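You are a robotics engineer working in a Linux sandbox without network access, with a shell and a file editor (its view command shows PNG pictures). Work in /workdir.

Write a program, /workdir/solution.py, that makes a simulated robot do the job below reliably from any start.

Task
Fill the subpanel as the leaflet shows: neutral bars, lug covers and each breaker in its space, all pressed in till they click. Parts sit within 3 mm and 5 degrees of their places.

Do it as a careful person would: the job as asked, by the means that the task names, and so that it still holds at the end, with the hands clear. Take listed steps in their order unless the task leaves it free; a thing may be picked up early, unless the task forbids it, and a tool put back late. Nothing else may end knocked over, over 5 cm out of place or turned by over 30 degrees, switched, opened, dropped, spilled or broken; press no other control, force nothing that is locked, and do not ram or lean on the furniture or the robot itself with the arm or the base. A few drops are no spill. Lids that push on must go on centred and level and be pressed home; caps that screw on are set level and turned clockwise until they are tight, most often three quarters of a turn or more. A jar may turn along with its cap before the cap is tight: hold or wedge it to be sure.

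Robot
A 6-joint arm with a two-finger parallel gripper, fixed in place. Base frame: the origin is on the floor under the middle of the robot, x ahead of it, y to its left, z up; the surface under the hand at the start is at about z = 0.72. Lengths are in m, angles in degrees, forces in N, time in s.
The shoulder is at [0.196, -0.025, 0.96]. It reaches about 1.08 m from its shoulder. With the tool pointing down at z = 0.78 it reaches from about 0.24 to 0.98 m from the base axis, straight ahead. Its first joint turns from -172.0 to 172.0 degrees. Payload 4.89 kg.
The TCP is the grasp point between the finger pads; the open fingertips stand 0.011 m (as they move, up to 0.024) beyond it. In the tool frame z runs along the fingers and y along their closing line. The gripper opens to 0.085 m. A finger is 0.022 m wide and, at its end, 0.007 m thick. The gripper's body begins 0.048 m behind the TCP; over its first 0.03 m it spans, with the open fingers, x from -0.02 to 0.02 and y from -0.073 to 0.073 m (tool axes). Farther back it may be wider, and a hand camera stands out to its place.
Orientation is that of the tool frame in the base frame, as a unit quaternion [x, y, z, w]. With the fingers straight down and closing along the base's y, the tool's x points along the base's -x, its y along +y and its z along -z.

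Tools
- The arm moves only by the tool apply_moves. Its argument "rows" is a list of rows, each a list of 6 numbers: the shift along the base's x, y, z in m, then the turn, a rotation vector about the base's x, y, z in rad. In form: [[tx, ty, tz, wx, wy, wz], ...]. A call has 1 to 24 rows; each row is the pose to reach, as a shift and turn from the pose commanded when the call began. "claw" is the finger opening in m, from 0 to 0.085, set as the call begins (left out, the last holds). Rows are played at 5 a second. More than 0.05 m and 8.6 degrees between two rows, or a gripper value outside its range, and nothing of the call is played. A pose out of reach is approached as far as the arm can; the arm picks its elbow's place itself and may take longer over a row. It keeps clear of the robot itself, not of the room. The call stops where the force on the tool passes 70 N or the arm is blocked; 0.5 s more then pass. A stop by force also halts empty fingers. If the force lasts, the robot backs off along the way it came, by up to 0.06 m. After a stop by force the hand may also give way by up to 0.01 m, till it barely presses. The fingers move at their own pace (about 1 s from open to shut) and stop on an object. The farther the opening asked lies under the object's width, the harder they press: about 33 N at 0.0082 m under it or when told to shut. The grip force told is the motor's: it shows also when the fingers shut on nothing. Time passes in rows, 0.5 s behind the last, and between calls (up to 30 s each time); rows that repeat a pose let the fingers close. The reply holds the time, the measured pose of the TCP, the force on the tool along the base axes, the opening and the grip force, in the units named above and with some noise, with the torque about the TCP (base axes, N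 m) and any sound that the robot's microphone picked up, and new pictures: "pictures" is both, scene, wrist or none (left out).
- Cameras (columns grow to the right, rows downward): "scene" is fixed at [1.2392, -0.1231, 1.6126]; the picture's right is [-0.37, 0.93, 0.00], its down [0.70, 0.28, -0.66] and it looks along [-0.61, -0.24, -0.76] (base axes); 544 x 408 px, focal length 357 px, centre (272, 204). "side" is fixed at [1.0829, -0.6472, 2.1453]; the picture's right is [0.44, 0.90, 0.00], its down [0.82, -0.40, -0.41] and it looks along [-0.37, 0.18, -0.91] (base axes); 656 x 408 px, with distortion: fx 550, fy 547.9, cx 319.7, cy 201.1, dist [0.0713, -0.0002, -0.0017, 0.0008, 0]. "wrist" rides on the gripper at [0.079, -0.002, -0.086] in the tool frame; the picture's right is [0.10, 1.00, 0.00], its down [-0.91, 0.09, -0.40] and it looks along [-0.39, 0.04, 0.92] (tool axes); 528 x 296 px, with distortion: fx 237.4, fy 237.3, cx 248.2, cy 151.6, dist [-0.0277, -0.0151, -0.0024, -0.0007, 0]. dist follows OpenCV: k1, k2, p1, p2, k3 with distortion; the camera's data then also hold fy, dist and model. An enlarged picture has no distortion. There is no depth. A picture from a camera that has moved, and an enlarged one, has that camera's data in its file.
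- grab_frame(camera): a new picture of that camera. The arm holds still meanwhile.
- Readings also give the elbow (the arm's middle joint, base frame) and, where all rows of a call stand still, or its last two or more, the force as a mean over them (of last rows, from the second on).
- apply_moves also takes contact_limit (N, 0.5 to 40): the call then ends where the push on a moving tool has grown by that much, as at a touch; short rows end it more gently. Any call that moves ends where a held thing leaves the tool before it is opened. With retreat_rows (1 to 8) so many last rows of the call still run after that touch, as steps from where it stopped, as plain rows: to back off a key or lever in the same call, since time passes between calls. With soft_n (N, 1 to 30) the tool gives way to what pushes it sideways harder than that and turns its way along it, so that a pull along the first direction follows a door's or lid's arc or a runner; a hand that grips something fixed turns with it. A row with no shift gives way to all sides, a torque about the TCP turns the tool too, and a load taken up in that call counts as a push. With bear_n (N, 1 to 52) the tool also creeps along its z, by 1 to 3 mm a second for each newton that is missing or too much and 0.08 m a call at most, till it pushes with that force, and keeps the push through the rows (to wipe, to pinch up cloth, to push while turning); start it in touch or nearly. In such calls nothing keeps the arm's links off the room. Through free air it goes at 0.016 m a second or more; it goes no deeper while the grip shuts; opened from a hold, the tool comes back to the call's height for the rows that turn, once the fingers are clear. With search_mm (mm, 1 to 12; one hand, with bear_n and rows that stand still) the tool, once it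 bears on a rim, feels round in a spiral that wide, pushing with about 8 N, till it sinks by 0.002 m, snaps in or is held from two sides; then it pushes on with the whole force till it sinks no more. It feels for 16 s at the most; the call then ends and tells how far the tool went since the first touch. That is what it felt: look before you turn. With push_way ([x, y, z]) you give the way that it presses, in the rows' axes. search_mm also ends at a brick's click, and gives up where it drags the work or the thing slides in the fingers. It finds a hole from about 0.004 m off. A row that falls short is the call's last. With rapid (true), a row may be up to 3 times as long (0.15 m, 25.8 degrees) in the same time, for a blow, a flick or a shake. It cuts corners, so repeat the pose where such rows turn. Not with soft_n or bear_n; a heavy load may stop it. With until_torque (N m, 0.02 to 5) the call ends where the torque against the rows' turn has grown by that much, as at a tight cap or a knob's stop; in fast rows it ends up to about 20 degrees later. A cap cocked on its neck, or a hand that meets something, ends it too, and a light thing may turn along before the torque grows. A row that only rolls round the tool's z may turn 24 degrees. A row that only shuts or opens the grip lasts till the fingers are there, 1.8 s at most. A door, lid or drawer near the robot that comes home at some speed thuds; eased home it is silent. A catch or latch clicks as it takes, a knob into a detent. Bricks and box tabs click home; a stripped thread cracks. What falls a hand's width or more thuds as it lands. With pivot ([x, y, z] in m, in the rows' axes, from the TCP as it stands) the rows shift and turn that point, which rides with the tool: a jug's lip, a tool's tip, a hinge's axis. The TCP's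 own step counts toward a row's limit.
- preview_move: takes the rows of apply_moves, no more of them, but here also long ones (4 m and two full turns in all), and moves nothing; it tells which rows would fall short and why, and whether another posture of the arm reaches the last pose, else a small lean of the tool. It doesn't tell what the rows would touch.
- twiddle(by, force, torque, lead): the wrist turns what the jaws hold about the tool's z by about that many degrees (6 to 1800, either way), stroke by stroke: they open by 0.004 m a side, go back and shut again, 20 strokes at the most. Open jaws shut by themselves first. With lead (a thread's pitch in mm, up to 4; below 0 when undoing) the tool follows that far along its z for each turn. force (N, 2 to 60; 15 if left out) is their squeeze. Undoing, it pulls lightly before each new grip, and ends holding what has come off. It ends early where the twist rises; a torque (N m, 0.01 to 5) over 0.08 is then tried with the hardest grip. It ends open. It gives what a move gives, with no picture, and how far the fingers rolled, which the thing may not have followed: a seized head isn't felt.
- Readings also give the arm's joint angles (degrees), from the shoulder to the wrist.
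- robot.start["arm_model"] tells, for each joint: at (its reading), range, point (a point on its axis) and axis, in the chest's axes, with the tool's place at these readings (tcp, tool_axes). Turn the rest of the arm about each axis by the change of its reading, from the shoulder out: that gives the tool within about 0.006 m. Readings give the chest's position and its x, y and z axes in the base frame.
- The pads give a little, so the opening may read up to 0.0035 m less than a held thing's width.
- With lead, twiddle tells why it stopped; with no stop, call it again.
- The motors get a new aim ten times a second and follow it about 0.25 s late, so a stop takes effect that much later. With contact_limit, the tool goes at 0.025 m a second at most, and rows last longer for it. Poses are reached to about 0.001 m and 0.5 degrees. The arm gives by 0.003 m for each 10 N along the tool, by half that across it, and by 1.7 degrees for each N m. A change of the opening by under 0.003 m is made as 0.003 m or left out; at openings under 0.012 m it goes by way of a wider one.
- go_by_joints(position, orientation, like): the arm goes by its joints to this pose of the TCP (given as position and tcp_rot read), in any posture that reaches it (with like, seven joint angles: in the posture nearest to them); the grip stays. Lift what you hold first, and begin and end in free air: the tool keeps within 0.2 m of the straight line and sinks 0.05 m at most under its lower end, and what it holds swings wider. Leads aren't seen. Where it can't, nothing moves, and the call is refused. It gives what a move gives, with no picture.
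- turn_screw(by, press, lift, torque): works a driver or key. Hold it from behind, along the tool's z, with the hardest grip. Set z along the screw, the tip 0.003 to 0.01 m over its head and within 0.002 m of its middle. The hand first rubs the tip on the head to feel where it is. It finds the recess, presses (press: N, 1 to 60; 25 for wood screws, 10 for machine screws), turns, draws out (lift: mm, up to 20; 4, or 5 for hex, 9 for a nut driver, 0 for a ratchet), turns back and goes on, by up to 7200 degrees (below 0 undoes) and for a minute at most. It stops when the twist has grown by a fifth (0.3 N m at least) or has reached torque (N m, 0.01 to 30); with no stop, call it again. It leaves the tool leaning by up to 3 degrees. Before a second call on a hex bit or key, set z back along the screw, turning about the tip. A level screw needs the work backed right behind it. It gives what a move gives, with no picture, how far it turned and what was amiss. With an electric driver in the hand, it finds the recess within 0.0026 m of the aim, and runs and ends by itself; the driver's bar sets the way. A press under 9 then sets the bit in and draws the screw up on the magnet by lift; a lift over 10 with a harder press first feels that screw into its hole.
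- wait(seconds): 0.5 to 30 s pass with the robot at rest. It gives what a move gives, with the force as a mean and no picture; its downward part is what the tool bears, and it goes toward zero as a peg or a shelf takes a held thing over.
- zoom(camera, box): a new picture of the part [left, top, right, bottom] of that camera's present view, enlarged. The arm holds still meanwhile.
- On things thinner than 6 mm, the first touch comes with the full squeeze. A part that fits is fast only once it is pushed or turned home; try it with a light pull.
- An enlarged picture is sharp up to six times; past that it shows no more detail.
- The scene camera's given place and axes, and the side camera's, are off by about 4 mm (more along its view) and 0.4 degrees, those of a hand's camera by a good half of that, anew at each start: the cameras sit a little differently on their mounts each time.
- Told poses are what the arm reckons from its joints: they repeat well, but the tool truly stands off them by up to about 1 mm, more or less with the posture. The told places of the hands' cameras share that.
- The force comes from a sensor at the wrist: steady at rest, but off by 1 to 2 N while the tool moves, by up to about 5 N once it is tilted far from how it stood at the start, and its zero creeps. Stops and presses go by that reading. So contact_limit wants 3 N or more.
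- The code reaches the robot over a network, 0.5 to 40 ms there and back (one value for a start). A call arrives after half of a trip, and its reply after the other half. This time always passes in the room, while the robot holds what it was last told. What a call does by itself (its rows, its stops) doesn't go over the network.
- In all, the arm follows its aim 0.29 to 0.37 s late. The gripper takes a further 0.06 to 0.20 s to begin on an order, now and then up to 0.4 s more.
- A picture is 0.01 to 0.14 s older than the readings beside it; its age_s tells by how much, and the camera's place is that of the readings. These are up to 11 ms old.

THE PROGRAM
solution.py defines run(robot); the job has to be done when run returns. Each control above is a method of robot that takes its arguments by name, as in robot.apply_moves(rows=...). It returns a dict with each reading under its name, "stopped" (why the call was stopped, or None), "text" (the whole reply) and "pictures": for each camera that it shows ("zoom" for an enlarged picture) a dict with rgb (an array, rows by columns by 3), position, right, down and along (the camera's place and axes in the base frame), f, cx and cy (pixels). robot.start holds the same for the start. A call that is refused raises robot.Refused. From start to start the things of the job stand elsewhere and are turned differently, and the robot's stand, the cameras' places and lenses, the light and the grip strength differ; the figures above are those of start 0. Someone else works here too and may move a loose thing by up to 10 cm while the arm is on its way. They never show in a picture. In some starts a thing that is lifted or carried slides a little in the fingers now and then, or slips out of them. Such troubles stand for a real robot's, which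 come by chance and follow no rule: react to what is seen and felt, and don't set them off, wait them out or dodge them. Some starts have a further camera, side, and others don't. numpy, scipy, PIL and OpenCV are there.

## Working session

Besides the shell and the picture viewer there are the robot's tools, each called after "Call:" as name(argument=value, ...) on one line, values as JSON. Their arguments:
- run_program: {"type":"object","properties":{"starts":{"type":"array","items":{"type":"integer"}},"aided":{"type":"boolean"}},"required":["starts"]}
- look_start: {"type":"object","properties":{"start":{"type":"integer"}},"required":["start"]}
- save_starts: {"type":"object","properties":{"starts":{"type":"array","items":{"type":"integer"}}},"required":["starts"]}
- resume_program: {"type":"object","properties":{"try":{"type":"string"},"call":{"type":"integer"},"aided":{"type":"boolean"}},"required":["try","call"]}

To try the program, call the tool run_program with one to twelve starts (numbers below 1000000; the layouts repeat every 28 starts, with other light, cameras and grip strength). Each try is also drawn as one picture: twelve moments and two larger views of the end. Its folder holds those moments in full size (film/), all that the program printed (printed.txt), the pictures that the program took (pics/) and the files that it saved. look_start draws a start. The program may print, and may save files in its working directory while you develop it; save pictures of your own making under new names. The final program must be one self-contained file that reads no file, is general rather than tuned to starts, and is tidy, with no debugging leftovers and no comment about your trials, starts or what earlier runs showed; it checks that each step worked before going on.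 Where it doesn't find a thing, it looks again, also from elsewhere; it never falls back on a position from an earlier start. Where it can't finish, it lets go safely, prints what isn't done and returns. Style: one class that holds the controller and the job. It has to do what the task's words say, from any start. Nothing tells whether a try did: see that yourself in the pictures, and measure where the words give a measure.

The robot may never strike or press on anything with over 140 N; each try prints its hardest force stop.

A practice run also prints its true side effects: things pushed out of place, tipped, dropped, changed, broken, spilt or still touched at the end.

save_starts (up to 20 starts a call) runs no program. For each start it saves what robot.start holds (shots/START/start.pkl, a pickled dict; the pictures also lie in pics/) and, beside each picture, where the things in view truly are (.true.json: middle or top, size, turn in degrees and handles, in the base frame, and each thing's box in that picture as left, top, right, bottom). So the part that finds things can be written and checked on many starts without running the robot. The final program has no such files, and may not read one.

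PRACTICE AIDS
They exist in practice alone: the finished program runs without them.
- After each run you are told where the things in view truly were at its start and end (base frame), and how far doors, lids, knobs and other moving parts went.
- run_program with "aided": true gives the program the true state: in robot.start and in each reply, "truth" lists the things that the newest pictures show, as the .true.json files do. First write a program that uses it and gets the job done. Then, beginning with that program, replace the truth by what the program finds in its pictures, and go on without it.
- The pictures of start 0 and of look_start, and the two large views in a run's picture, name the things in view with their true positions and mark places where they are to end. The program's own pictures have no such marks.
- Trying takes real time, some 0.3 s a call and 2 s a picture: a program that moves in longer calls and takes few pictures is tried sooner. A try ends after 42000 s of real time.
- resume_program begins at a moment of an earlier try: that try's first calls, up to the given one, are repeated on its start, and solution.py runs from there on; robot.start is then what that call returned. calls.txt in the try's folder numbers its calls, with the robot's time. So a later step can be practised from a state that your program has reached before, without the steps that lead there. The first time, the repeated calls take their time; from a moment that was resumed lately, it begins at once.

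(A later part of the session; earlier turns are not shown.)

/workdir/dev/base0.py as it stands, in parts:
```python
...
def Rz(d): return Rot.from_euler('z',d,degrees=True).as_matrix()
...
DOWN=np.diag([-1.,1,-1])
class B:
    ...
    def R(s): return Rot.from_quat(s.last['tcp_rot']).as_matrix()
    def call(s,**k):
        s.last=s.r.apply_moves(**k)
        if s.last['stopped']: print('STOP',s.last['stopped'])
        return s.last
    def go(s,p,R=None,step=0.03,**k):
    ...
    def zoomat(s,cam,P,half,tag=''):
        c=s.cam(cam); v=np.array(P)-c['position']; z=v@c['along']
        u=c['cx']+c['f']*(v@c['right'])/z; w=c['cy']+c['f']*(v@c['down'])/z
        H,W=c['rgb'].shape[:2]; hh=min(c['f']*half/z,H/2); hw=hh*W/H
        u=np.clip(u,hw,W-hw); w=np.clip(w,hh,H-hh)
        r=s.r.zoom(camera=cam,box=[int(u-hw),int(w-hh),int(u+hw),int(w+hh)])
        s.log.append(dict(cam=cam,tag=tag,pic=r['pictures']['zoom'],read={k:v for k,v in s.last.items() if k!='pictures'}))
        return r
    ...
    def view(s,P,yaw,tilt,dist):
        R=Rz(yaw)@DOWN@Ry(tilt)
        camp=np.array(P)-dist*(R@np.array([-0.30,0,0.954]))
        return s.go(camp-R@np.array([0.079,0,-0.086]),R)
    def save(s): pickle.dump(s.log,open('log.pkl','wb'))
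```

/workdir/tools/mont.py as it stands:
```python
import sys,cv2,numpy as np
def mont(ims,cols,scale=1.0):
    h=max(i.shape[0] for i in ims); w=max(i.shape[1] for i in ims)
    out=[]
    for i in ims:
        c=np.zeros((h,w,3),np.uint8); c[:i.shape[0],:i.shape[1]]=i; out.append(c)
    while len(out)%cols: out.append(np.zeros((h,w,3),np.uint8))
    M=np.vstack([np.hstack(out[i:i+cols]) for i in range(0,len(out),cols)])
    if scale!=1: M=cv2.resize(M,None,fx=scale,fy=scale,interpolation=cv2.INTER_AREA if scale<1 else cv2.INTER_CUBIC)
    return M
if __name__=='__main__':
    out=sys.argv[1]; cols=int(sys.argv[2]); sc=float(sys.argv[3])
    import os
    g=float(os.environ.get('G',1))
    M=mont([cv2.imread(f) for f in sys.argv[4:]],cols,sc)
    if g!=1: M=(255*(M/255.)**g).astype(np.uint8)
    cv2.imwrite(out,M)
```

Call:
run_program(starts=[0])

```text
start 0: the program ran to its end; ended at 31 s after 35 calls; force stops 0; side effects: none; picture: runs/004_start0/film.png
truly, at the start (base frame, m): neutral bar middle [0.332, -0.598, 0.74], turned 83.0 degrees; neutral bar middle [0.76, -0.073, 0.74], turned 75.0 degrees; yellow lug cover middle [0.312, -0.691, 0.745], turned -28.0 degrees; yellow lug cover middle [0.775, 0.045, 0.733], turned 139.0 degrees; orange double breaker middle [0.824, -0.196, 0.767], turned 51.0 degrees; red breaker middle [0.571, -0.678, 0.767], turned -129.0 degrees; red breaker middle [0.435, -0.673, 0.767], turned -129.0 degrees; white breaker middle [0.465, -0.808, 0.746], turned -124.0 degrees; blue breaker middle [0.534, -0.723, 0.767], turned -129.0 degrees; blue breaker middle [0.351, -0.793, 0.732], turned -168.0 degrees; red breaker middle [0.904, -0.097, 0.767], turned 51.0 degrees; blue breaker middle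 [0.9, -0.274, 0.767], turned -129.0 degrees; white breaker middle [0.868, -0.142, 0.767], turned 51.0 degrees; red breaker middle [0.973, -0.184, 0.767], turned 51.0 degrees; blue breaker middle [0.936, -0.229, 0.767], turned 51.0 degrees; green double breaker middle [0.479, -0.619, 0.767], turned -129.0 degrees
truly, at the end (base frame, m): neutral bar middle [0.332, -0.598, 0.74], turned 83.0 degrees; neutral bar middle [0.76, -0.073, 0.74], turned 75.0 degrees; yellow lug cover middle [0.312, -0.691, 0.745], turned -28.0 degrees; yellow lug cover middle [0.775, 0.045, 0.733], turned 139.0 degrees; orange double breaker middle [0.824, -0.196, 0.767], turned 51.0 degrees; red breaker middle [0.571, -0.678, 0.767], turned -129.0 degrees; red breaker middle [0.435, -0.673, 0.767], turned -129.0 degrees; white breaker middle [0.465, -0.808, 0.746], turned -124.0 degrees; blue breaker middle [0.534, -0.723, 0.767], turned -129.0 degrees; blue breaker middle [0.351, -0.793, 0.732], turned -168.0 degrees; red breaker middle [0.904, -0.097, 0.767], turned 51.0 degrees; blue breaker middle [0.9, -0.274, 0.767], turned -129.0 degrees; white breaker middle [0.868, -0.142, 0.767], turned 51.0 degrees; red breaker middle [0.973, -0.184, 0.767], turned 51.0 degrees; blue breaker middle [0.936, -0.229, 0.767], turned 51.0 degrees; green double breaker middle [0.479, -0.619, 0.767], turned -129.0 degrees
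/workdir/runs/004_start0 ['.link', 'solution.py', 'printed.txt', 'pics'] True 2
t: 1.7
position: [0.092, -0.5663, 1.1325]
tcp_rot: [0.0, 1.0, 0.0, 0.0]
force: [-1.1, 0.0, 0.1]
mean force: [-1.0, 0.12, 0.74]
moment: [-0.01, -0.16, -0.01]
width: 0.0853
grip_force: 0.1
joint angles: [-100.4, 8.0, 0.0, 82.9, 90.9, 90.0, -100.4]
elbow: [0.0561, -0.0598, 1.381]
joints allow a turn about the tool's z of: [270.0, -70.0]
chest position: [0.0, 0.0001, 0.96]
chest axes: [[1.0, 0.0, 0.0], [0.0, 1.0, 0.0], [0.0, 0.0, 1.0]]
{'stopped': None, 't': 1.7, 'position': [0.092, -0.5663, 1.1325], 'tcp_rot': [0.0, 1.0, 0.0, 0.0], 'force': [-1.1, 0.0, 0.1], 'mean force': [-1.0, 0.12, 0.74], 'moment': [-0.01, -0.16, -0.01], 'width': 0.0853, 'grip_force': 0.1, 'joint angles': [-100.4, 8.0, 0.0, 82.9, 90.9, 90.0, -100.4], 'elbow': [0.0561, -0.0598, 1.381], "joints allow a turn about the tool's z of": [270.0, -70.0], 'chest position': [0.0, 0.0001, 0.96], 'chest axes': [[1.0, 0.0, 0.0], [0.0, 1.0, 0.0], [0.0, 0.0, 1.0]], 'pictures': {}}
[-44.7, 49.0, 0.0, 37.9, 71.9, 91.2, -5.6] [ 0.6815 -0.433   1.0003]
[-43.5, 31.8, 0.0, 69.5, 101.3, 89.9, 85.4] [ 0.6664 -0.3894  1.0025]
[-46.4, 18.7, 0.0, 93.4, 122.0, 88.8, -7.1] [ 0.6016 -0.3675  0.9942]
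[-47.1, 31.1, 0.0, 70.6, 101.8, 90.1, -98.3] [ 0.6369 -0.4249  1.0025]
[-45.8, 34.5, 0.0, 65.2, 99.6, 90.0, -165.8] [ 0.6629 -0.4279  1.0023]
0.95 times; it has an f, cx and cy of its own dict_keys(['stopped', 'text', '0.95 times; it has an f, cx and cy of its own', 'pictures'])
23.636653423309326
```

```bash
cd /workdir && P=runs/004_start0/pics; G=0.7 python3 tools/mont.py view/a.png 3 1 $P/00[1-9]_zoom.png $P/01[3-8]_zoom.png; G=0.6 python3 tools/mont.py view/b.png 3 0.9 $P/02[1-6]_zoom.png
```

```text
(no output)
```

View /workdir/view/a.png

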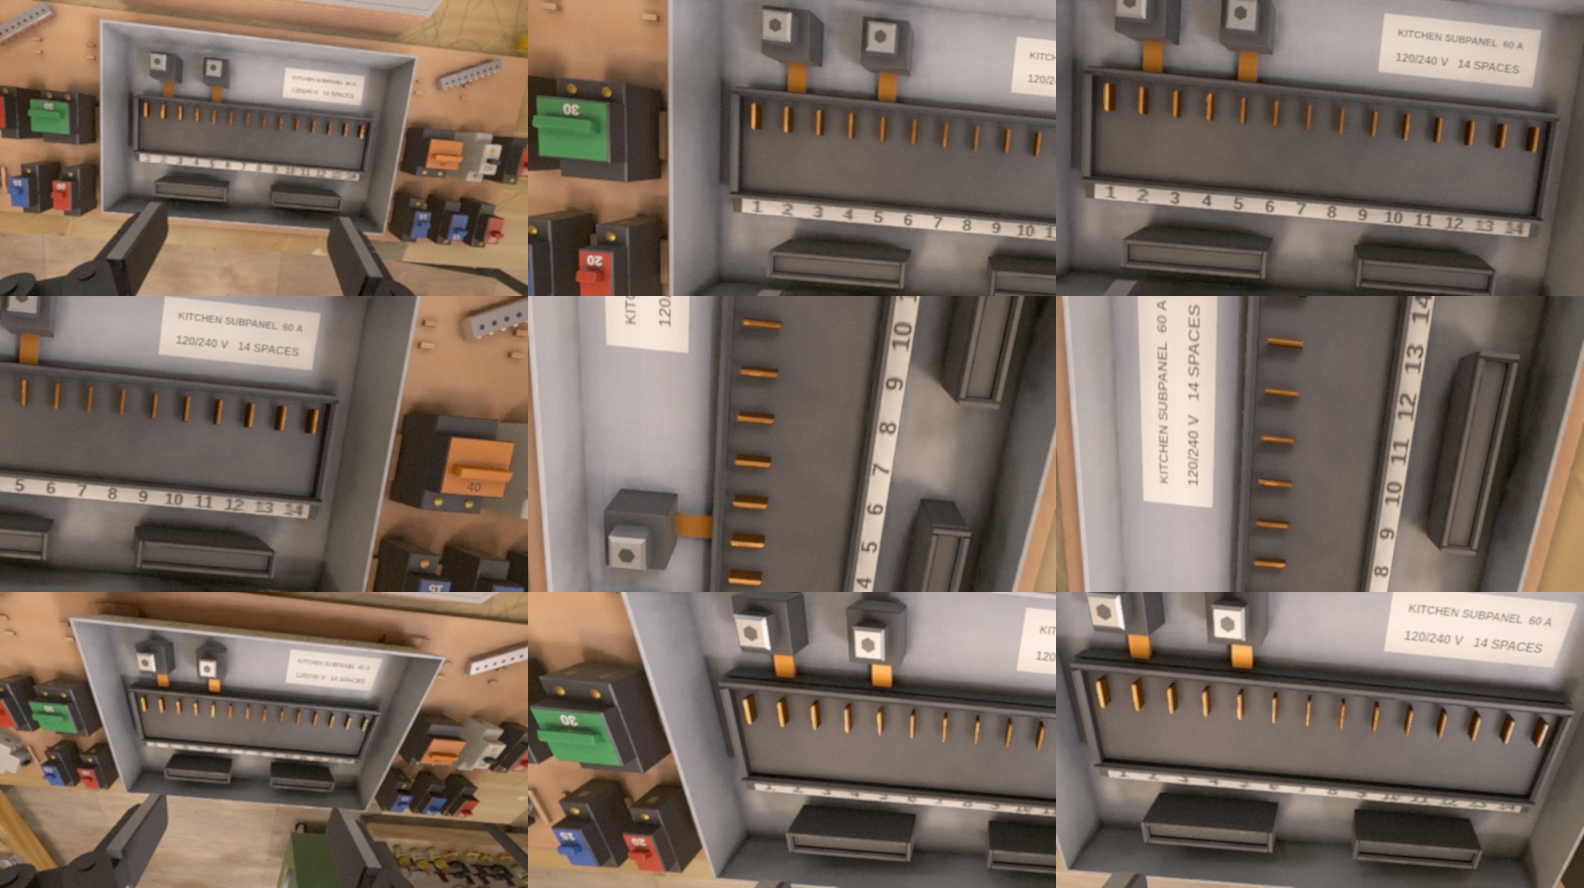

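View /workdir/view/b.png

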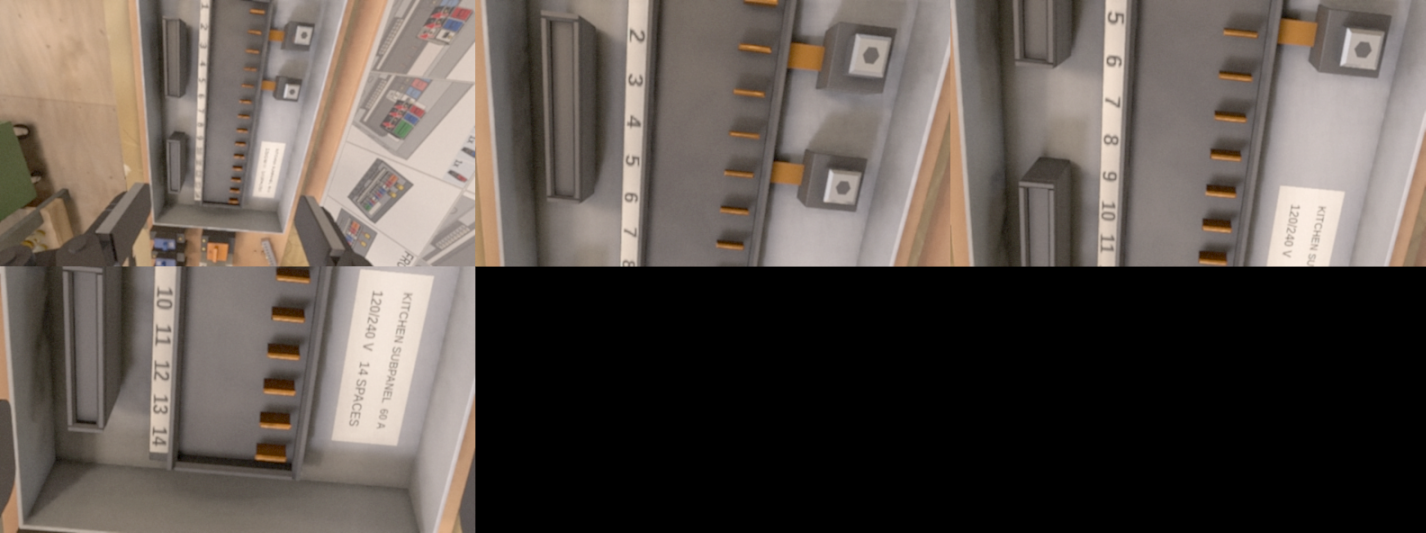

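```bash
cd /workdir && ls runs/004_start0/pics | tail -4; cat > tools/lv.py <<'E'
"""lv.py log.pkl out cols scale idx..."""
import sys,pickle,os,cv2,numpy as np
sys.path.insert(0,'/workdir/tools')
from mont import mont
L=pickle.load(open(sys.argv[1],'rb'))
idx=[]
for a in sys.argv[5:]:
    if ':' in a: idx+=list(range(*map(int,a.split(':'))))
    else: idx.append(int(a))
g=float(os.environ.get('G',0.7))
ims=[]
for i in idx:
    im=(255*(L[i]['pic']['rgb'][...,::-1]/255.)**g).astype(np.uint8).copy(); cv2.putText(im,str(i),(3,15),0,0.5,(0,255,255),1); ims.append(im)
cv2.imwrite(sys.argv[2],mont(ims,int(sys.argv[3]),float(sys.argv[4])))
E
G=0.55 python3 tools/lv.py runs/004_start0/log.pkl view/a.png 3 0.8 20:26; df -h /workdir | tail -1
```

```text
038_zoom.json
038_zoom.png
039_zoom.json
039_zoom.png
/dev/vda        252G  1.5G   80G   2% /
```

View /workdir/view/a.png

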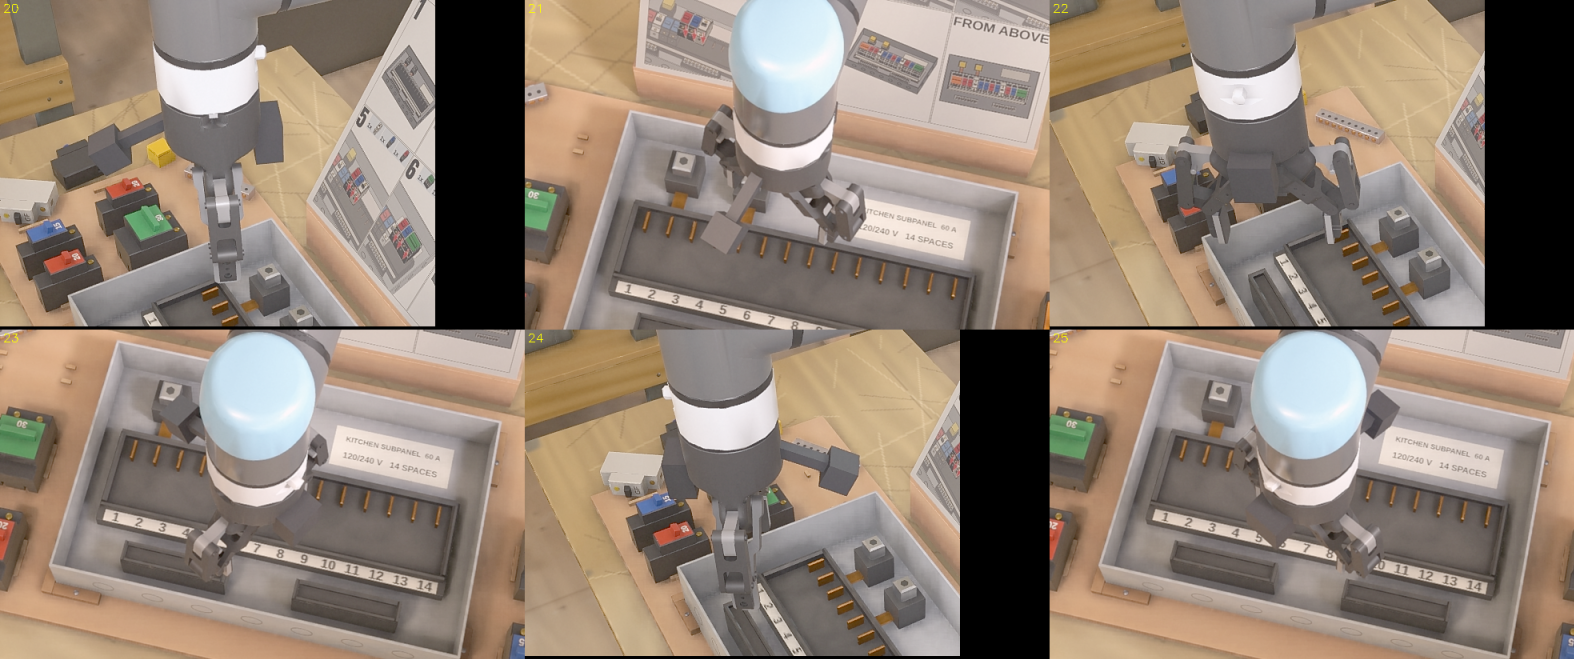

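```bash
cd /workdir && cat dev/base0.py > solution.py; cat >> solution.py <<'E'
def run(robot):
    b=B(robot)
    C=np.array([0.6515,-0.4075,0.734]); RP=Rz(51)
    W=lambda x,y,z: C+RP@np.array([x,y,z])
    b.go(b.p+[0,0,0.08])
    b.go(W(-0.35,0,0.38),Rz(-39)@DOWN)
    left=dict(blue_l=[0.351,-0.793,0.732],white_l=[0.465,-0.808,0.746],cover=[0.312,-0.691,0.745],bar=[0.332,-0.598,0.74],red=[0.435,-0.673,0.767],green=[0.479,-0.619,0.767],blue=[0.534,-0.723,0.767])
    right=dict(cover2=[0.775,0.045,0.733],bar2=[0.76,-0.073,0.74],orange=[0.824,-0.196,0.767],white=[0.868,-0.142,0.767])
    for yaw,tilt in((-39,18),(-39,-25),(-129,-10),(-200,-5),(-100,0),(51,-25)):
        b.view(W(-0.40,0.01,0.02),yaw,tilt,0.30); print(b.last['joint angles'],b.p,len(b.log))
        if yaw==-100: continue
        for n,P in left.items(): b.zoomat('wrist',P,0.035 if n=='cover' else 0.055,n)
    b.go(W(-0.3,-0.03,0.3),Rz(0)@DOWN)
    for x in(-0.1,0.1):
      for yaw,tilt,d in((-39,15,0.25),(-129,-15,0.26),(-200,-12,0.28),(-100,0,0.25),(51,-15,0.26)):
        b.view(W(x,-0.02,0.03),yaw,tilt,d); print(b.last['joint angles'],b.p,len(b.log))
        if yaw==-100: continue
        for P in(W(x,0.04,0.04),W(x,-0.1,0.03),W(1.6*x,-0.02,0.02),W(0.5*x,-0.02,0.02)): b.zoomat('wrist',P,0.055,'panel')
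        b.zoomat('wrist',W(x,-0.02,0.03),0.2,'panel')
    b.go(W(0.3,-0.03,0.3),Rz(0)@DOWN)
    for yaw,tilt in((-39,18),(-39,-20),(-129,-25),(-20,0),(51,-10),(130,-5)):
        b.view(W(0.37,0.06,0.02),yaw,tilt,0.30); print(b.last['joint angles'],b.p,len(b.log))
        if yaw==-20: continue
        for n,P in right.items(): b.zoomat('wrist',P,0.035 if n=='cover2' else 0.055,n)
    b.go(W(0.45,0.1,0.35),Rz(20)@DOWN)
    print(len(b.log))
    for w in(0.085,0.06,0.04,0.02,0.0):
        b.call(rows=[[0]*6]*6,claw=w)
        b.zoomat('wrist',b.p,0.035,'fingers'); b.zoomat('scene',b.p+[0,0,0.04],0.09,'fingers')
    for c in('scene','side'):
        for x in(-0.13,0,0.13): b.zoomat(c,W(x,-0.02,0.03),0.13,'panel')
    b.save()
E
```

```text
(no output)
```

Call:
run_program(starts=[0])

```text
start 0: the program ran to its end; ended at 107 s after 143 calls; force stops 0; side effects: none; picture: runs/005_start0/film.png
truly, at the start (base frame, m): neutral bar middle [0.332, -0.598, 0.74], turned 83.0 degrees; neutral bar middle [0.76, -0.073, 0.74], turned 75.0 degrees; yellow lug cover middle [0.312, -0.691, 0.745], turned -28.0 degrees; yellow lug cover middle [0.775, 0.045, 0.733], turned 139.0 degrees; orange double breaker middle [0.824, -0.196, 0.767], turned 51.0 degrees; red breaker middle [0.571, -0.678, 0.767], turned -129.0 degrees; red breaker middle [0.435, -0.673, 0.767], turned -129.0 degrees; white breaker middle [0.465, -0.808, 0.746], turned -124.0 degrees; blue breaker middle [0.534, -0.723, 0.767], turned -129.0 degrees; blue breaker middle [0.351, -0.793, 0.732], turned -168.0 degrees; red breaker middle [0.904, -0.097, 0.767], turned 51.0 degrees; blue breaker middle [0.9, -0.274, 0.767], turned -129.0 degrees; white breaker middle [0.868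, -0.142, 0.767], turned 51.0 degrees; red breaker middle [0.973, -0.184, 0.767], turned 51.0 degrees; blue breaker middle [0.936, -0.229, 0.767], turned 51.0 degrees; green double breaker middle [0.479, -0.619, 0.767], turned -129.0 degrees
truly, at the end (base frame, m): neutral bar middle [0.332, -0.598, 0.74], turned 83.0 degrees; neutral bar middle [0.76, -0.073, 0.74], turned 75.0 degrees; yellow lug cover middle [0.312, -0.691, 0.745], turned -28.0 degrees; yellow lug cover middle [0.775, 0.045, 0.733], turned 139.0 degrees; orange double breaker middle [0.824, -0.196, 0.767], turned 51.0 degrees; red breaker middle [0.571, -0.678, 0.767], turned -129.0 degrees; red breaker middle [0.435, -0.673, 0.767], turned -129.0 degrees; white breaker middle [0.465, -0.808, 0.746], turned -124.0 degrees; blue breaker middle [0.534, -0.723, 0.767], turned -129.0 degrees; blue breaker middle [0.351, -0.793, 0.732], turned -168.0 degrees; red breaker middle [0.904, -0.097, 0.767], turned 51.0 degrees; blue breaker middle [0.9, -0.274, 0.767], turned -129.0 degrees; white breaker middle [0.868, -0.142, 0.767], turned 51.0 degrees; red breaker middle [0.973, -0.184, 0.767], turned 51.0 degrees; blue breaker middle [0.936, -0.229, 0.767], turned 51.0 degrees; green double breaker middle [0.479, -0.619, 0.767], turned -129.0 degrees
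STOP stopped in row 7: the arm was blocked (upper arm on something outside); the commanded pose is now the measured one
[-70.3, 64.6, 0.0, 9.7, 63.2, 97.1, -30.5] [ 0.4323 -0.7299  0.9941] 0
[-85.5, 25.5, 0.0, 99.4, 142.9, 72.5, -43.6] [ 0.319  -0.6525  0.9306] 7
[-69.3, 38.2, 0.0, 69.0, 112.9, 98.5, 59.3] [ 0.4203 -0.6767  0.9489] 14
[-72.0, 48.9, 0.0, 47.0, 93.0, 93.7, 127.8] [ 0.4186 -0.7222  0.9524] 21
[-74.4, 41.3, 0.0, 61.1, 102.8, 90.2, 25.8] [ 0.3943 -0.7012  0.954 ] 28
STOP stopped in row 23: the arm was blocked (upper arm on something outside); the commanded pose is now the measured one
[-85.3, 64.5, 0.0, 16.6, 64.6, 72.6, -134.6] [ 0.3318 -0.7812  0.9541] 28
[-51.2, 54.2, 0.0, 41.6, 81.5, 93.1, -11.9] [ 0.6384 -0.5253  0.9103] 35
[-44.9, 37.8, 0.0, 73.7, 113.3, 104.7, 83.5] [ 0.63   -0.466   0.9211] 40
[-49.4, 49.7, 0.0, 46.2, 85.5, 95.8, 151.5] [ 0.6436 -0.5124  0.9397] 45
[-53.0, 37.8, 0.0, 72.7, 110.6, 90.4, 46.8] [ 0.6038 -0.5014  0.9167] 50
[-60.6, 39.1, 0.0, 69.4, 102.9, 76.5, -112.4] [ 0.5775 -0.5303  0.9207] 50
[-37.5, 57.3, 0.0, 35.7, 78.0, 89.6, 1.5] [ 0.764  -0.3688  0.9102] 55
[-29.5, 43.6, 0.0, 62.4, 103.3, 104.7, 99.9] [ 0.7559 -0.3108  0.9215] 60
[-35.3, 54.1, 0.0, 37.7, 80.2, 93.4, 165.2] [ 0.77   -0.3567  0.9397] 65
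[-37.6, 39.6, 0.0, 69.6, 109.2, 90.2, 62.3] [ 0.7289 -0.3467  0.9169] 70
[-45.4, 37.6, 0.0, 73.4, 109.4, 75.2, -96.3] [ 0.7045 -0.3741  0.92  ] 70
[-19.3, 71.0, 0.0, 1.2, 57.2, 85.1, 15.7] [ 0.874  -0.121   0.9601] 75
[-10.2, 29.1, 0.0, 91.6, 138.2, 99.3, 27.4] [ 0.7769 -0.0322  0.9336] 79
[-4.0, 73.5, 0.0, 1.9, 62.0, 110.8, 124.9] [ 0.8924 -0.0096  0.937 ] 83
[-15.7, 40.9, 0.0, 62.7, 103.9, 90.5, 4.1] [ 0.8275 -0.0786  0.9468] 87
[-22.2, 36.6, 0.0, 71.0, 110.4, 80.6, -73.0] [ 0.8098 -0.1179  0.9494] 87
[-17.9, 48.2, 0.0, 48.1, 92.1, 87.2, -148.0] [ 0.8555 -0.1031  0.9527] 91
95
```

```bash
cd /workdir && cat > tools/geo.py <<'E'
import numpy as np,cv2,pickle
from scipy.spatial.transform import Rotation as Rot
def Rz(d): return Rot.from_euler('z',d,degrees=True).as_matrix()
def Ry(d): return Rot.from_euler('y',d,degrees=True).as_matrix()
def Rx(d): return Rot.from_euler('x',d,degrees=True).as_matrix()
def proj(c,P):
    v=P-c['position']; z=v@c['along']
    return np.stack([c['cx']+c['f']*(v@c['right'])/z-.5,c['cy']+c.get('fy',c['f'])*(v@c['down'])/z-.5],-1)
def ortho(c,O,R,xr,yr,res,g=0.7,grid=0.01,lab=1):
    xs=np.arange(xr[0],xr[1],res); ys=np.arange(yr[1],yr[0],-res)
    X,Y=np.meshgrid(xs,ys)
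    P=O+X[...,None]*R[:,0]+Y[...,None]*R[:,1]
    uv=proj(c,P).astype(np.float32)
    im=cv2.remap((255*(c['rgb'][...,::-1]/255.)**g).astype(np.uint8),uv[...,0],uv[...,1],cv2.INTER_CUBIC)
    if grid:
        ov=im.copy()
        for k in range(int(np.ceil(xr[0]/grid)),int(xr[1]/grid)+1):
            u=int(round((k*grid-xr[0])/res)); cv2.line(ov,(u,0),(u,9999),(0,255,0),1)
        for k in range(int(np.ceil(yr[0]/grid)),int(yr[1]/grid)+1):
            u=int(round((yr[1]-k*grid)/res)); cv2.line(ov,(0,u),(9999,u),(0,255,0),1)
        im=cv2.addWeighted(im,.8,ov,.2,0)
        for k in range(int(np.ceil(xr[0]/grid)),int(xr[1]/grid)+1):
            if k%lab==0: cv2.putText(im,f'{k*grid*1000:.0f}',(int((k*grid-xr[0])/res)+1,10),0,.35,(0,255,255),1)
        for k in range(int(np.ceil(yr[0]/grid)),int(yr[1]/grid)+1):
            if k%lab==0: cv2.putText(im,f'{k*grid*1000:.0f}',(1,int((yr[1]-k*grid)/res)-1),0,.35,(0,255,255),1)
    return im
E
G=0.65 python3 tools/lv.py runs/005_start0/log.pkl view/a.png 3 1 0 1 3 11 12 13 10 31 8 79 81 82 87 88 90
```

```text
(no output)
```

View /workdir/view/a.png

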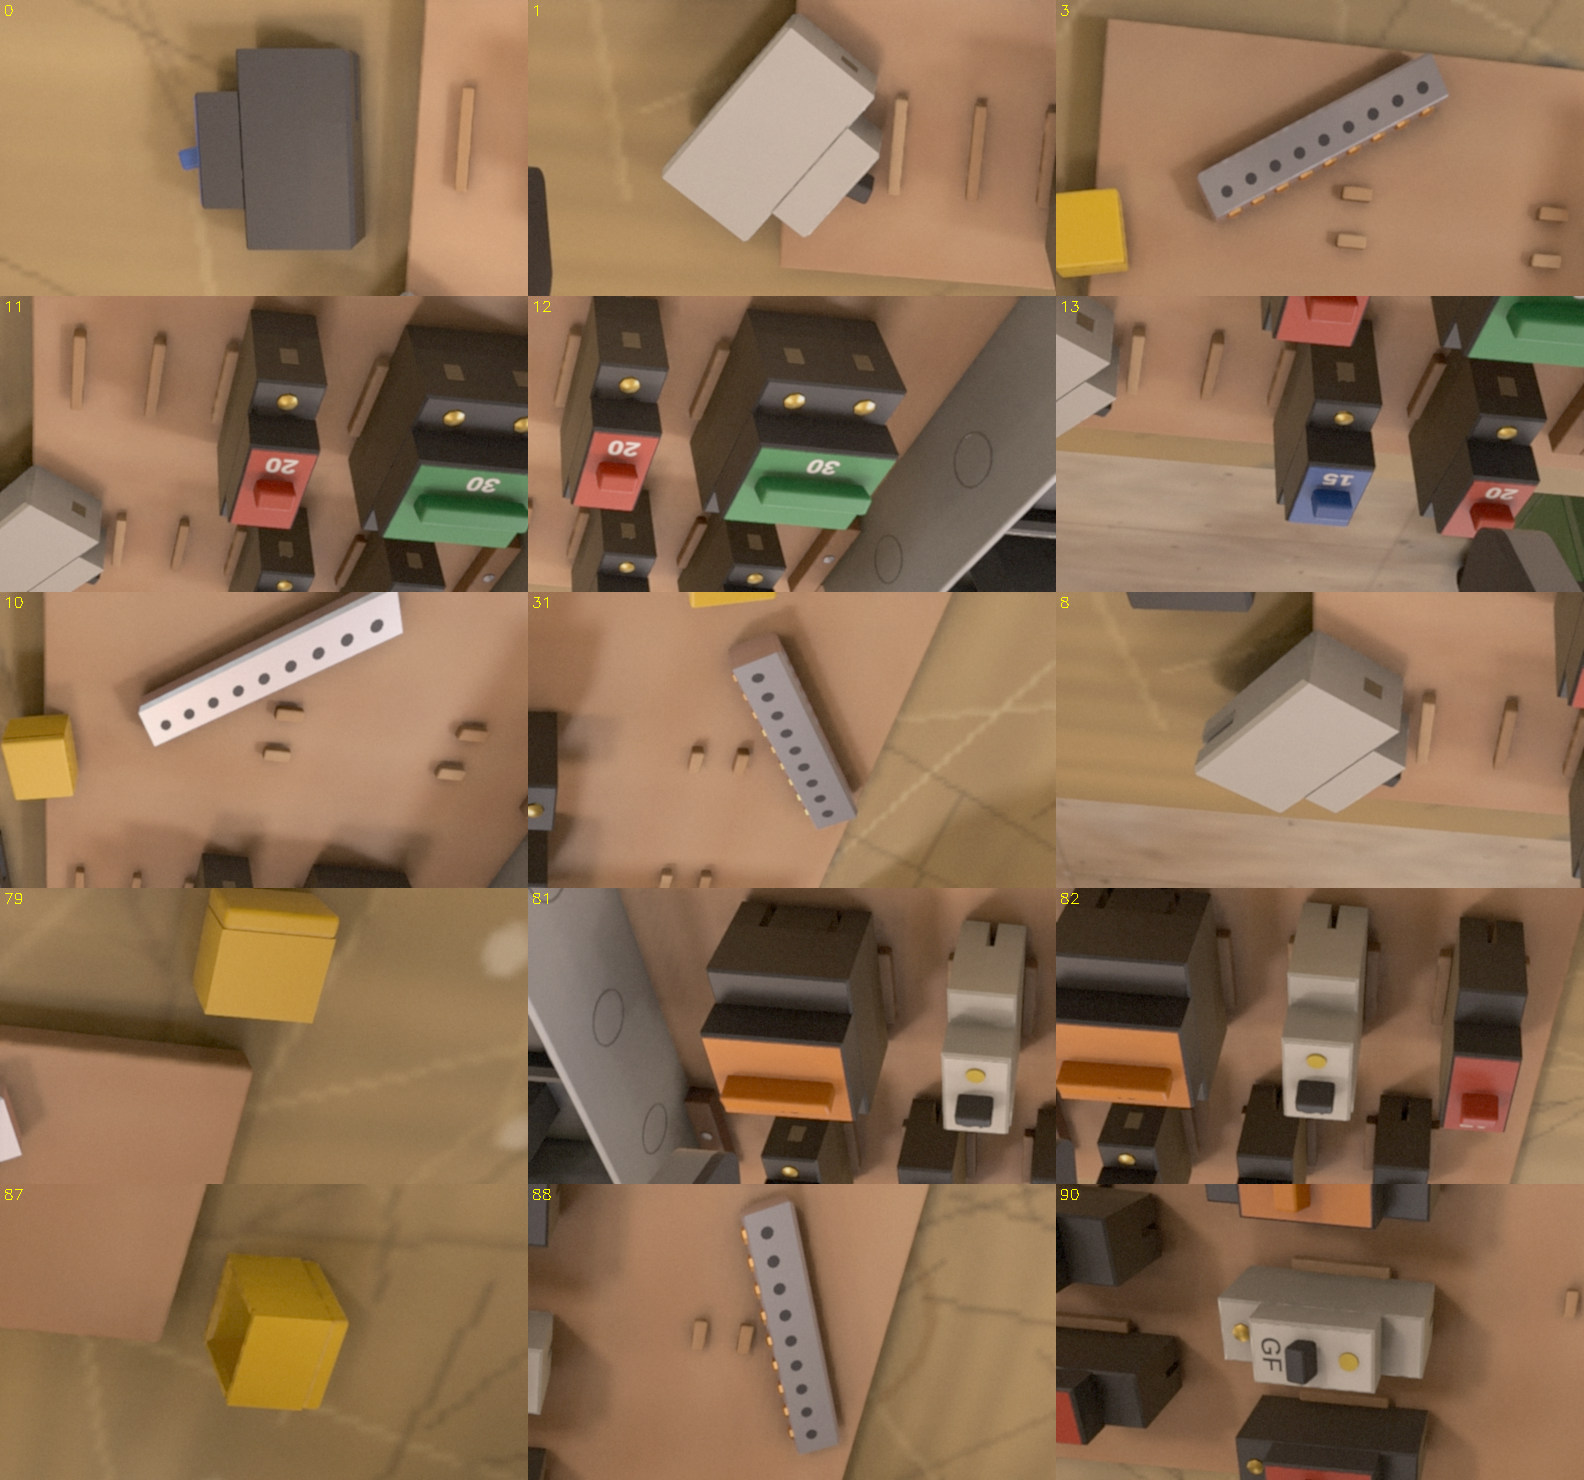

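```bash
cd /workdir && cat > /tmp/c.py <<'E'
import sys; sys.path.insert(0,'tools')
from geo import *
from mont import mont
L=pickle.load(open('runs/005_start0/log.pkl','rb'))
a=ortho(L[0]['pic'],np.array([0.351,-0.793,0.744]),Rz(-168+180+42+90),(-.045,.045),(-.04,.04),0.00016)
b=ortho(L[4]['pic'],np.array([0.435,-0.673,0.792]),Rz(-129),(-.045,.045),(-.04,.04),0.00016)
c=ortho(L[3]['pic'],np.array([0.332,-0.598,0.746]),Rz(83),(-.055,.055),(-.02,.02),0.0002)
d=ortho(L[5]['pic'],np.array([0.479,-0.619,0.792]),Rz(-129),(-.045,.045),(-.04,.04),0.00016)
cv2.imwrite('view/a.png',mont([a,b,c,d],2))
C=np.array([0.6515,-0.4075,0.734]); RP=Rz(51)
M=pickle.load(open('runs/004_start0/log.pkl','rb'))
print(len(L),[l['cam'] for l in L[-6:]])
a=ortho(M[0]['pic'],C+[0,0,0.015],RP,(-.26,.26),(-.16,.14),0.00036,grid=.02)
cv2.imwrite('view/b.png',a)
E
python3 /tmp/c.py;  G=0.6 python3 tools/lv.py runs/005_start0/log.pkl view/c.png 3 1 35 36 37 40 41 42 50 51 72
```

```text
111 ['scene', 'scene', 'scene', 'side', 'side', 'side']
```

View /workdir/view/a.png

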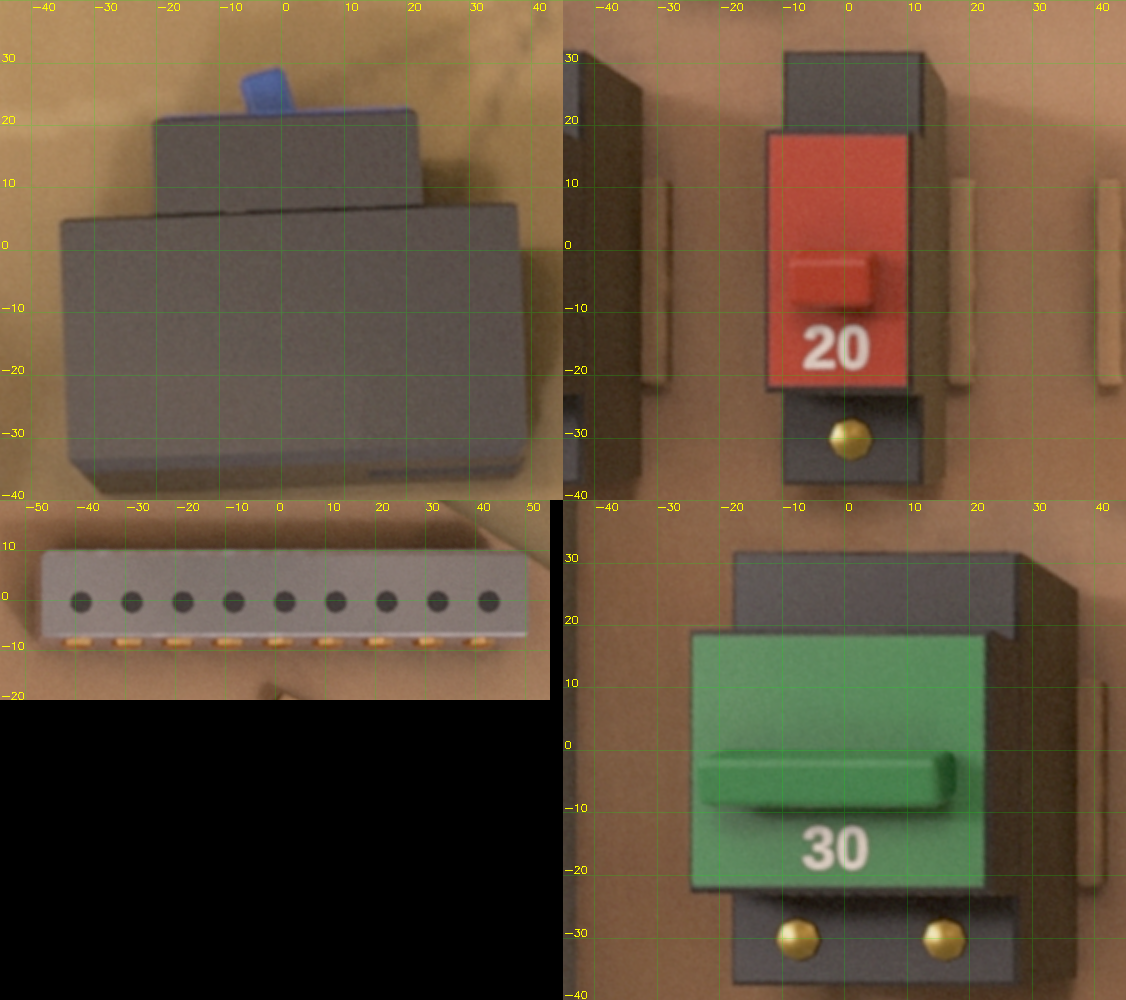

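View /workdir/view/b.png

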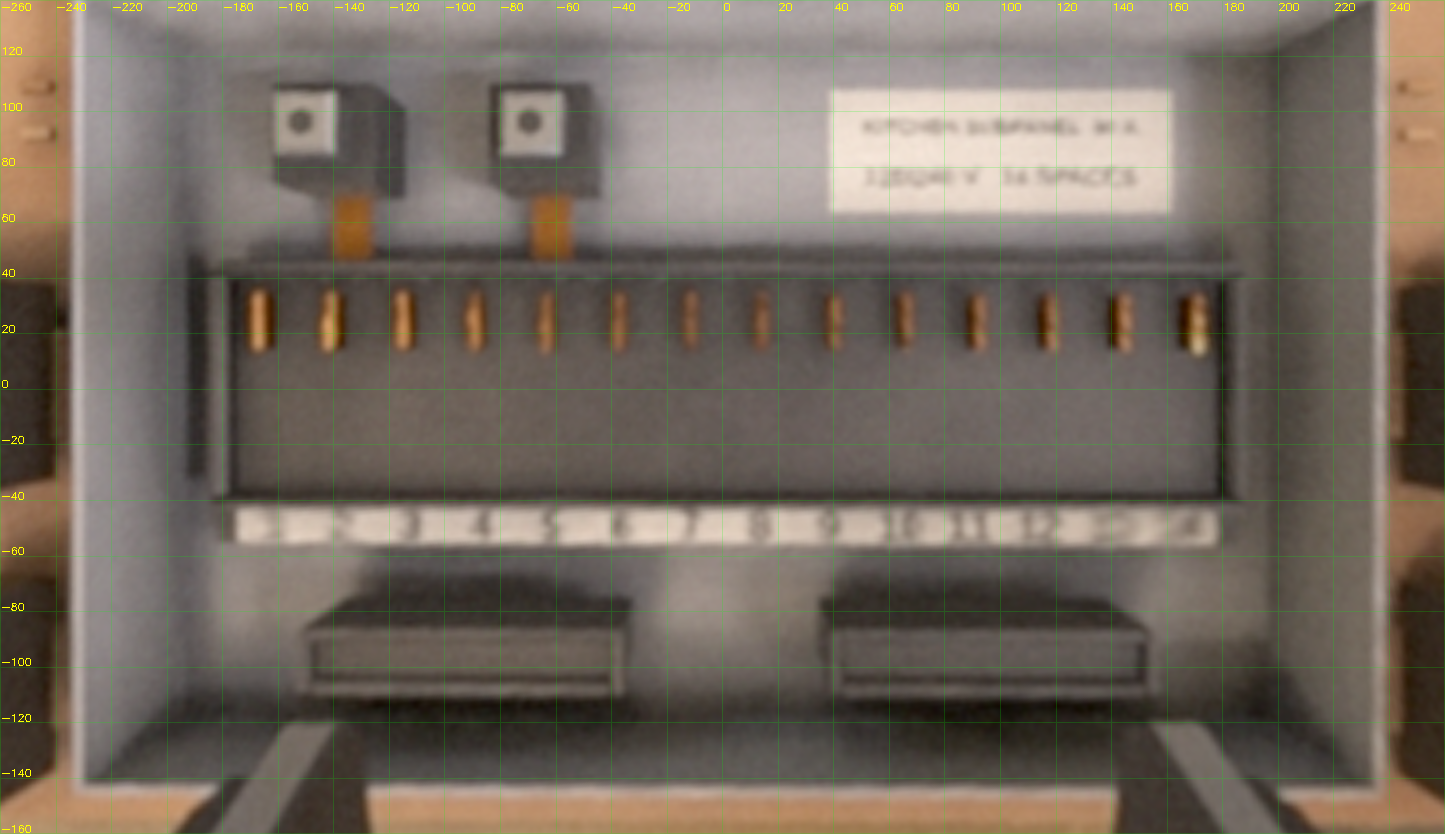

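View /workdir/view/c.png

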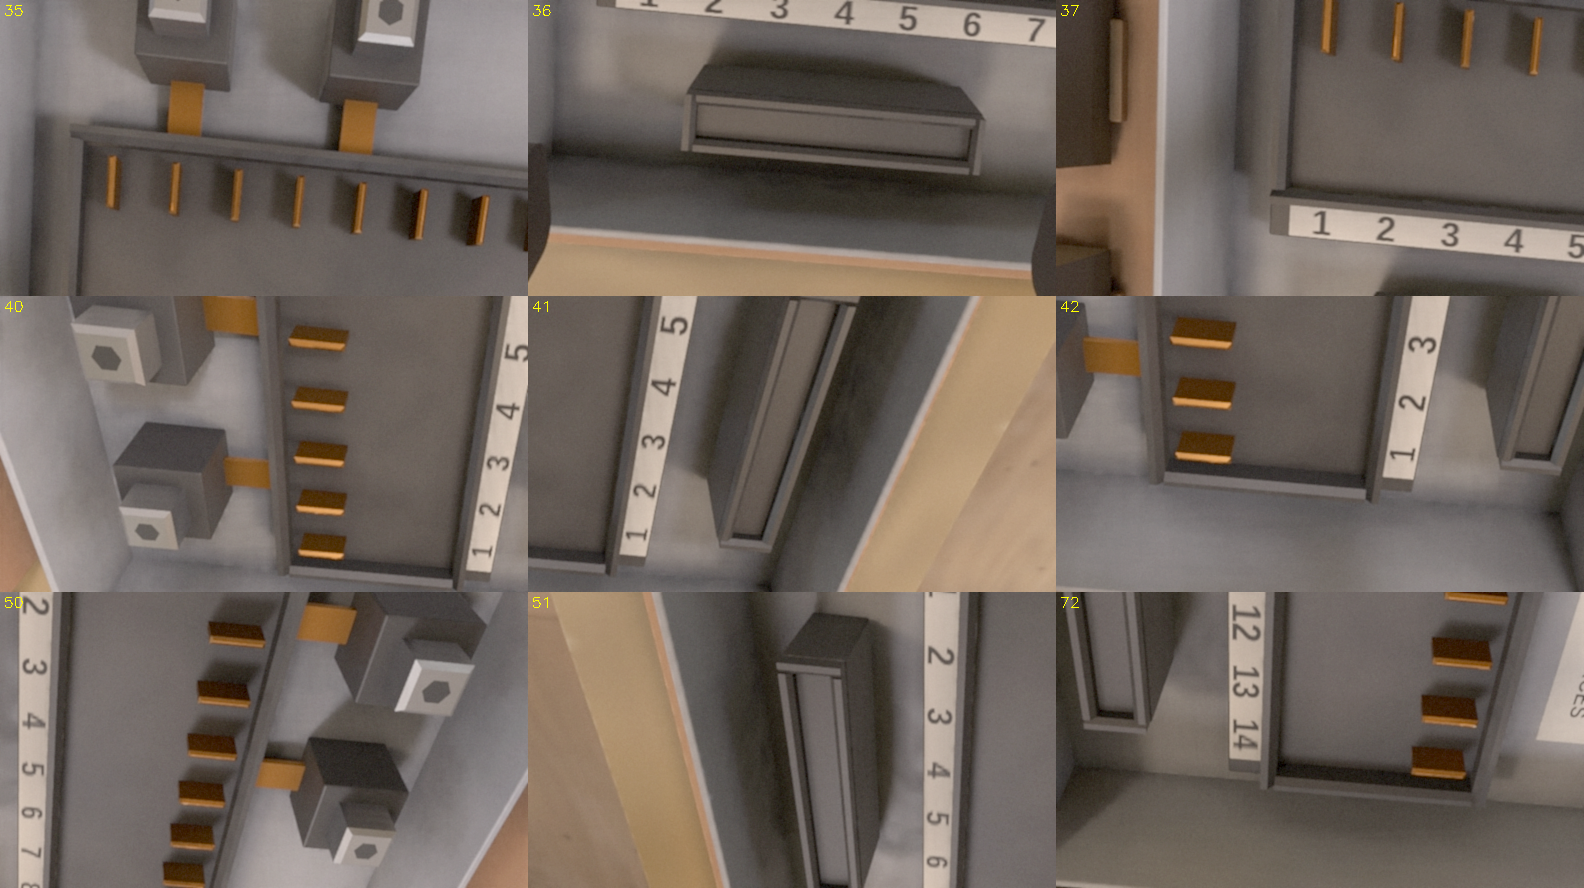

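```bash
cd /workdir && cat > /tmp/c.py <<'E'
import sys,json; sys.path.insert(0,'tools')
from geo import *
np.set_printoptions(precision=1,suppress=True)
L=pickle.load(open('runs/005_start0/log.pkl','rb'))
C=np.array([0.6515,-0.4075,0.734]); RP=Rz(51)
cells=[35,36,37,40,41,42,50,51,72]
def tri0(obs):
    A=np.zeros((3,3));b=np.zeros(3);Ms=[]
    for c,u,v in obs:
        d=c['along']+c['right']*(u+.5-c['cx'])/c['f']+c['down']*(v+.5-c['cy'])/c['f']; d=d/np.linalg.norm(d)
        M=np.eye(3)-np.outer(d,d); A+=M; b+=M@c['position'];Ms.append((M,c['position']))
    X=np.linalg.solve(A,b)
    return RP.T@(X-C)*1000,np.array([np.linalg.norm(M@(X-p))*1000 for M,p in Ms])
def tri(n,*pts): print(n,*tri0([(L[cells[(v//296)*3+u//528]]['pic'],u%528,v%296) for u,v in pts]))
tri('hex1',(147,532),(436,691))
tri('hex2',(391,10),(106,358),(365,851))
tri('lug1 block top corner -x -y',(137,55),(218,538),(365,612))
tri('lug1 block bottom +x -y',(229,91),(226,430),(335,658))
tri('strip corner -x +y',(1290,206),(1384,475),(621,555))
tri('strip corner -x -y',(1289,235),(1414,478),(647,557))
tri('holder top -x +y',(686,95),(719,547),(846,662))
tri('holder top -x -y',(681,150),(769,552),(778,661))
tri('holder bottom -x +y',(707,65),(709,478),(868,618))
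tri('holder floor -x +y',(698,106),(735,538),(832,676))
tri('stab2 top -y',(174,213),(346,514),(209,628))
tri('rail corner -x +y',(71,126),(277,574),(1149,484))
tri('strap2 +x',(378,102),(257,299),(305,790))
S=pickle.load(open('shots/0/start.pkl','rb'))['pictures']
def J(n):
    j=json.load(open(f'runs/003_start0/pics/{n:03d}_zoom.json')); return {k:np.array(v) for k,v in j.items()}
print('TR',tri0([(J(3),1252-656,98),(S['scene'],415,166)]))
print('TL',tri0([(S['side'],275,65),(S['scene'],314,73)]))
print('BL',tri0([(J(4),76,687-412),(S['scene'],271,158)]))
print('BR',tri0([(J(5),1151-656,781-412),(S['scene'],347,243)]))
def plane(c,u,v,z):
    x=np.array([[[(u+.5-c['cx'])/c['f'],(v+.5-c['cy'])/c.get('fy',c['f'])]]])
    if 'dist' in c: x=cv2.undistortPoints(x,np.eye(3),c['dist'])
    x=x.ravel(); d=c['along']+c['right']*x[0]+c['down']*x[1]
    return RP.T@(c['position']+d*(z-c['position'][2])/d[2]-C)*1000
for u,v in((163,100),(90,277),(548,382),(560,174)): print('table',plane(S['side'],u,v,.72))
for u,v in((189,166),(156,272),(485,345),(495,225)): print('board',plane(S['side'],u,v,.734))
print('rim',tri0([(J(7),216,20),(S['scene'],258,162)]))
E
python3 /tmp/c.py
```

```text
hex1 [-135.7   86.8   54.8] [0.8 0.8]
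hex2 [-61.9  87.1  55.2] [1.  1.2 0.3]
lug1 block top corner -x -y [-151.7   66.7   35.8] [3.8 1.  3. ]
lug1 block bottom +x -y [-118.1   69.9    3.1] [1.1 1.8 0.9]
strip corner -x +y [-171.8  -44.    20.5] [1.5 0.8 1. ]
strip corner -x -y [-171.6  -55.6   20.7] [1.8 0.7 1.2]
holder top -x +y [-140.4  -78.6   44.4] [1.1 1.8 2. ]
holder top -x -y [-139.9  -99.    46.1] [0.5 1.  0.7]
holder bottom -x +y [-139.   -79.1    0.9] [0.9 1.5 0.7]
holder floor -x +y [-135.3  -83.2   44.4] [0.8 2.3 1.6]
stab2 top -y [-136.4   13.6   29. ] [2.8 2.2 1.3]
rail corner -x +y [-175.9   43.2   31.1] [0.6 0.4 0.5]
strap2 +x [-56.3  63.7  12. ] [ 6.7 15.5  9.1]
TR (array([206.9, 349.2, 282. ]), array([6.1, 6.1]))
TL (array([-210.6,  321.4,  328.2]), array([0.7, 0.7]))
BL (array([-216.6,  180.7,   51. ]), array([3.2, 3.2]))
BR (array([205.5, 177.1,  67.3]), array([1.5, 1.5]))
table [-603.9  366.8  -14. ]
table [-600.4 -210.7  -14. ]
table [ 592.1 -207.2  -14. ]
table [594.3 378.7 -14. ]
board [-449.1  159.3    0. ]
board [-431.8 -163.2    0. ]
board [ 433.6 -157.7    0. ]
board [428.  172.4   0. ]
rim (array([-205.3,  123.4,   66.4]), array([2.2, 2.2]))
```

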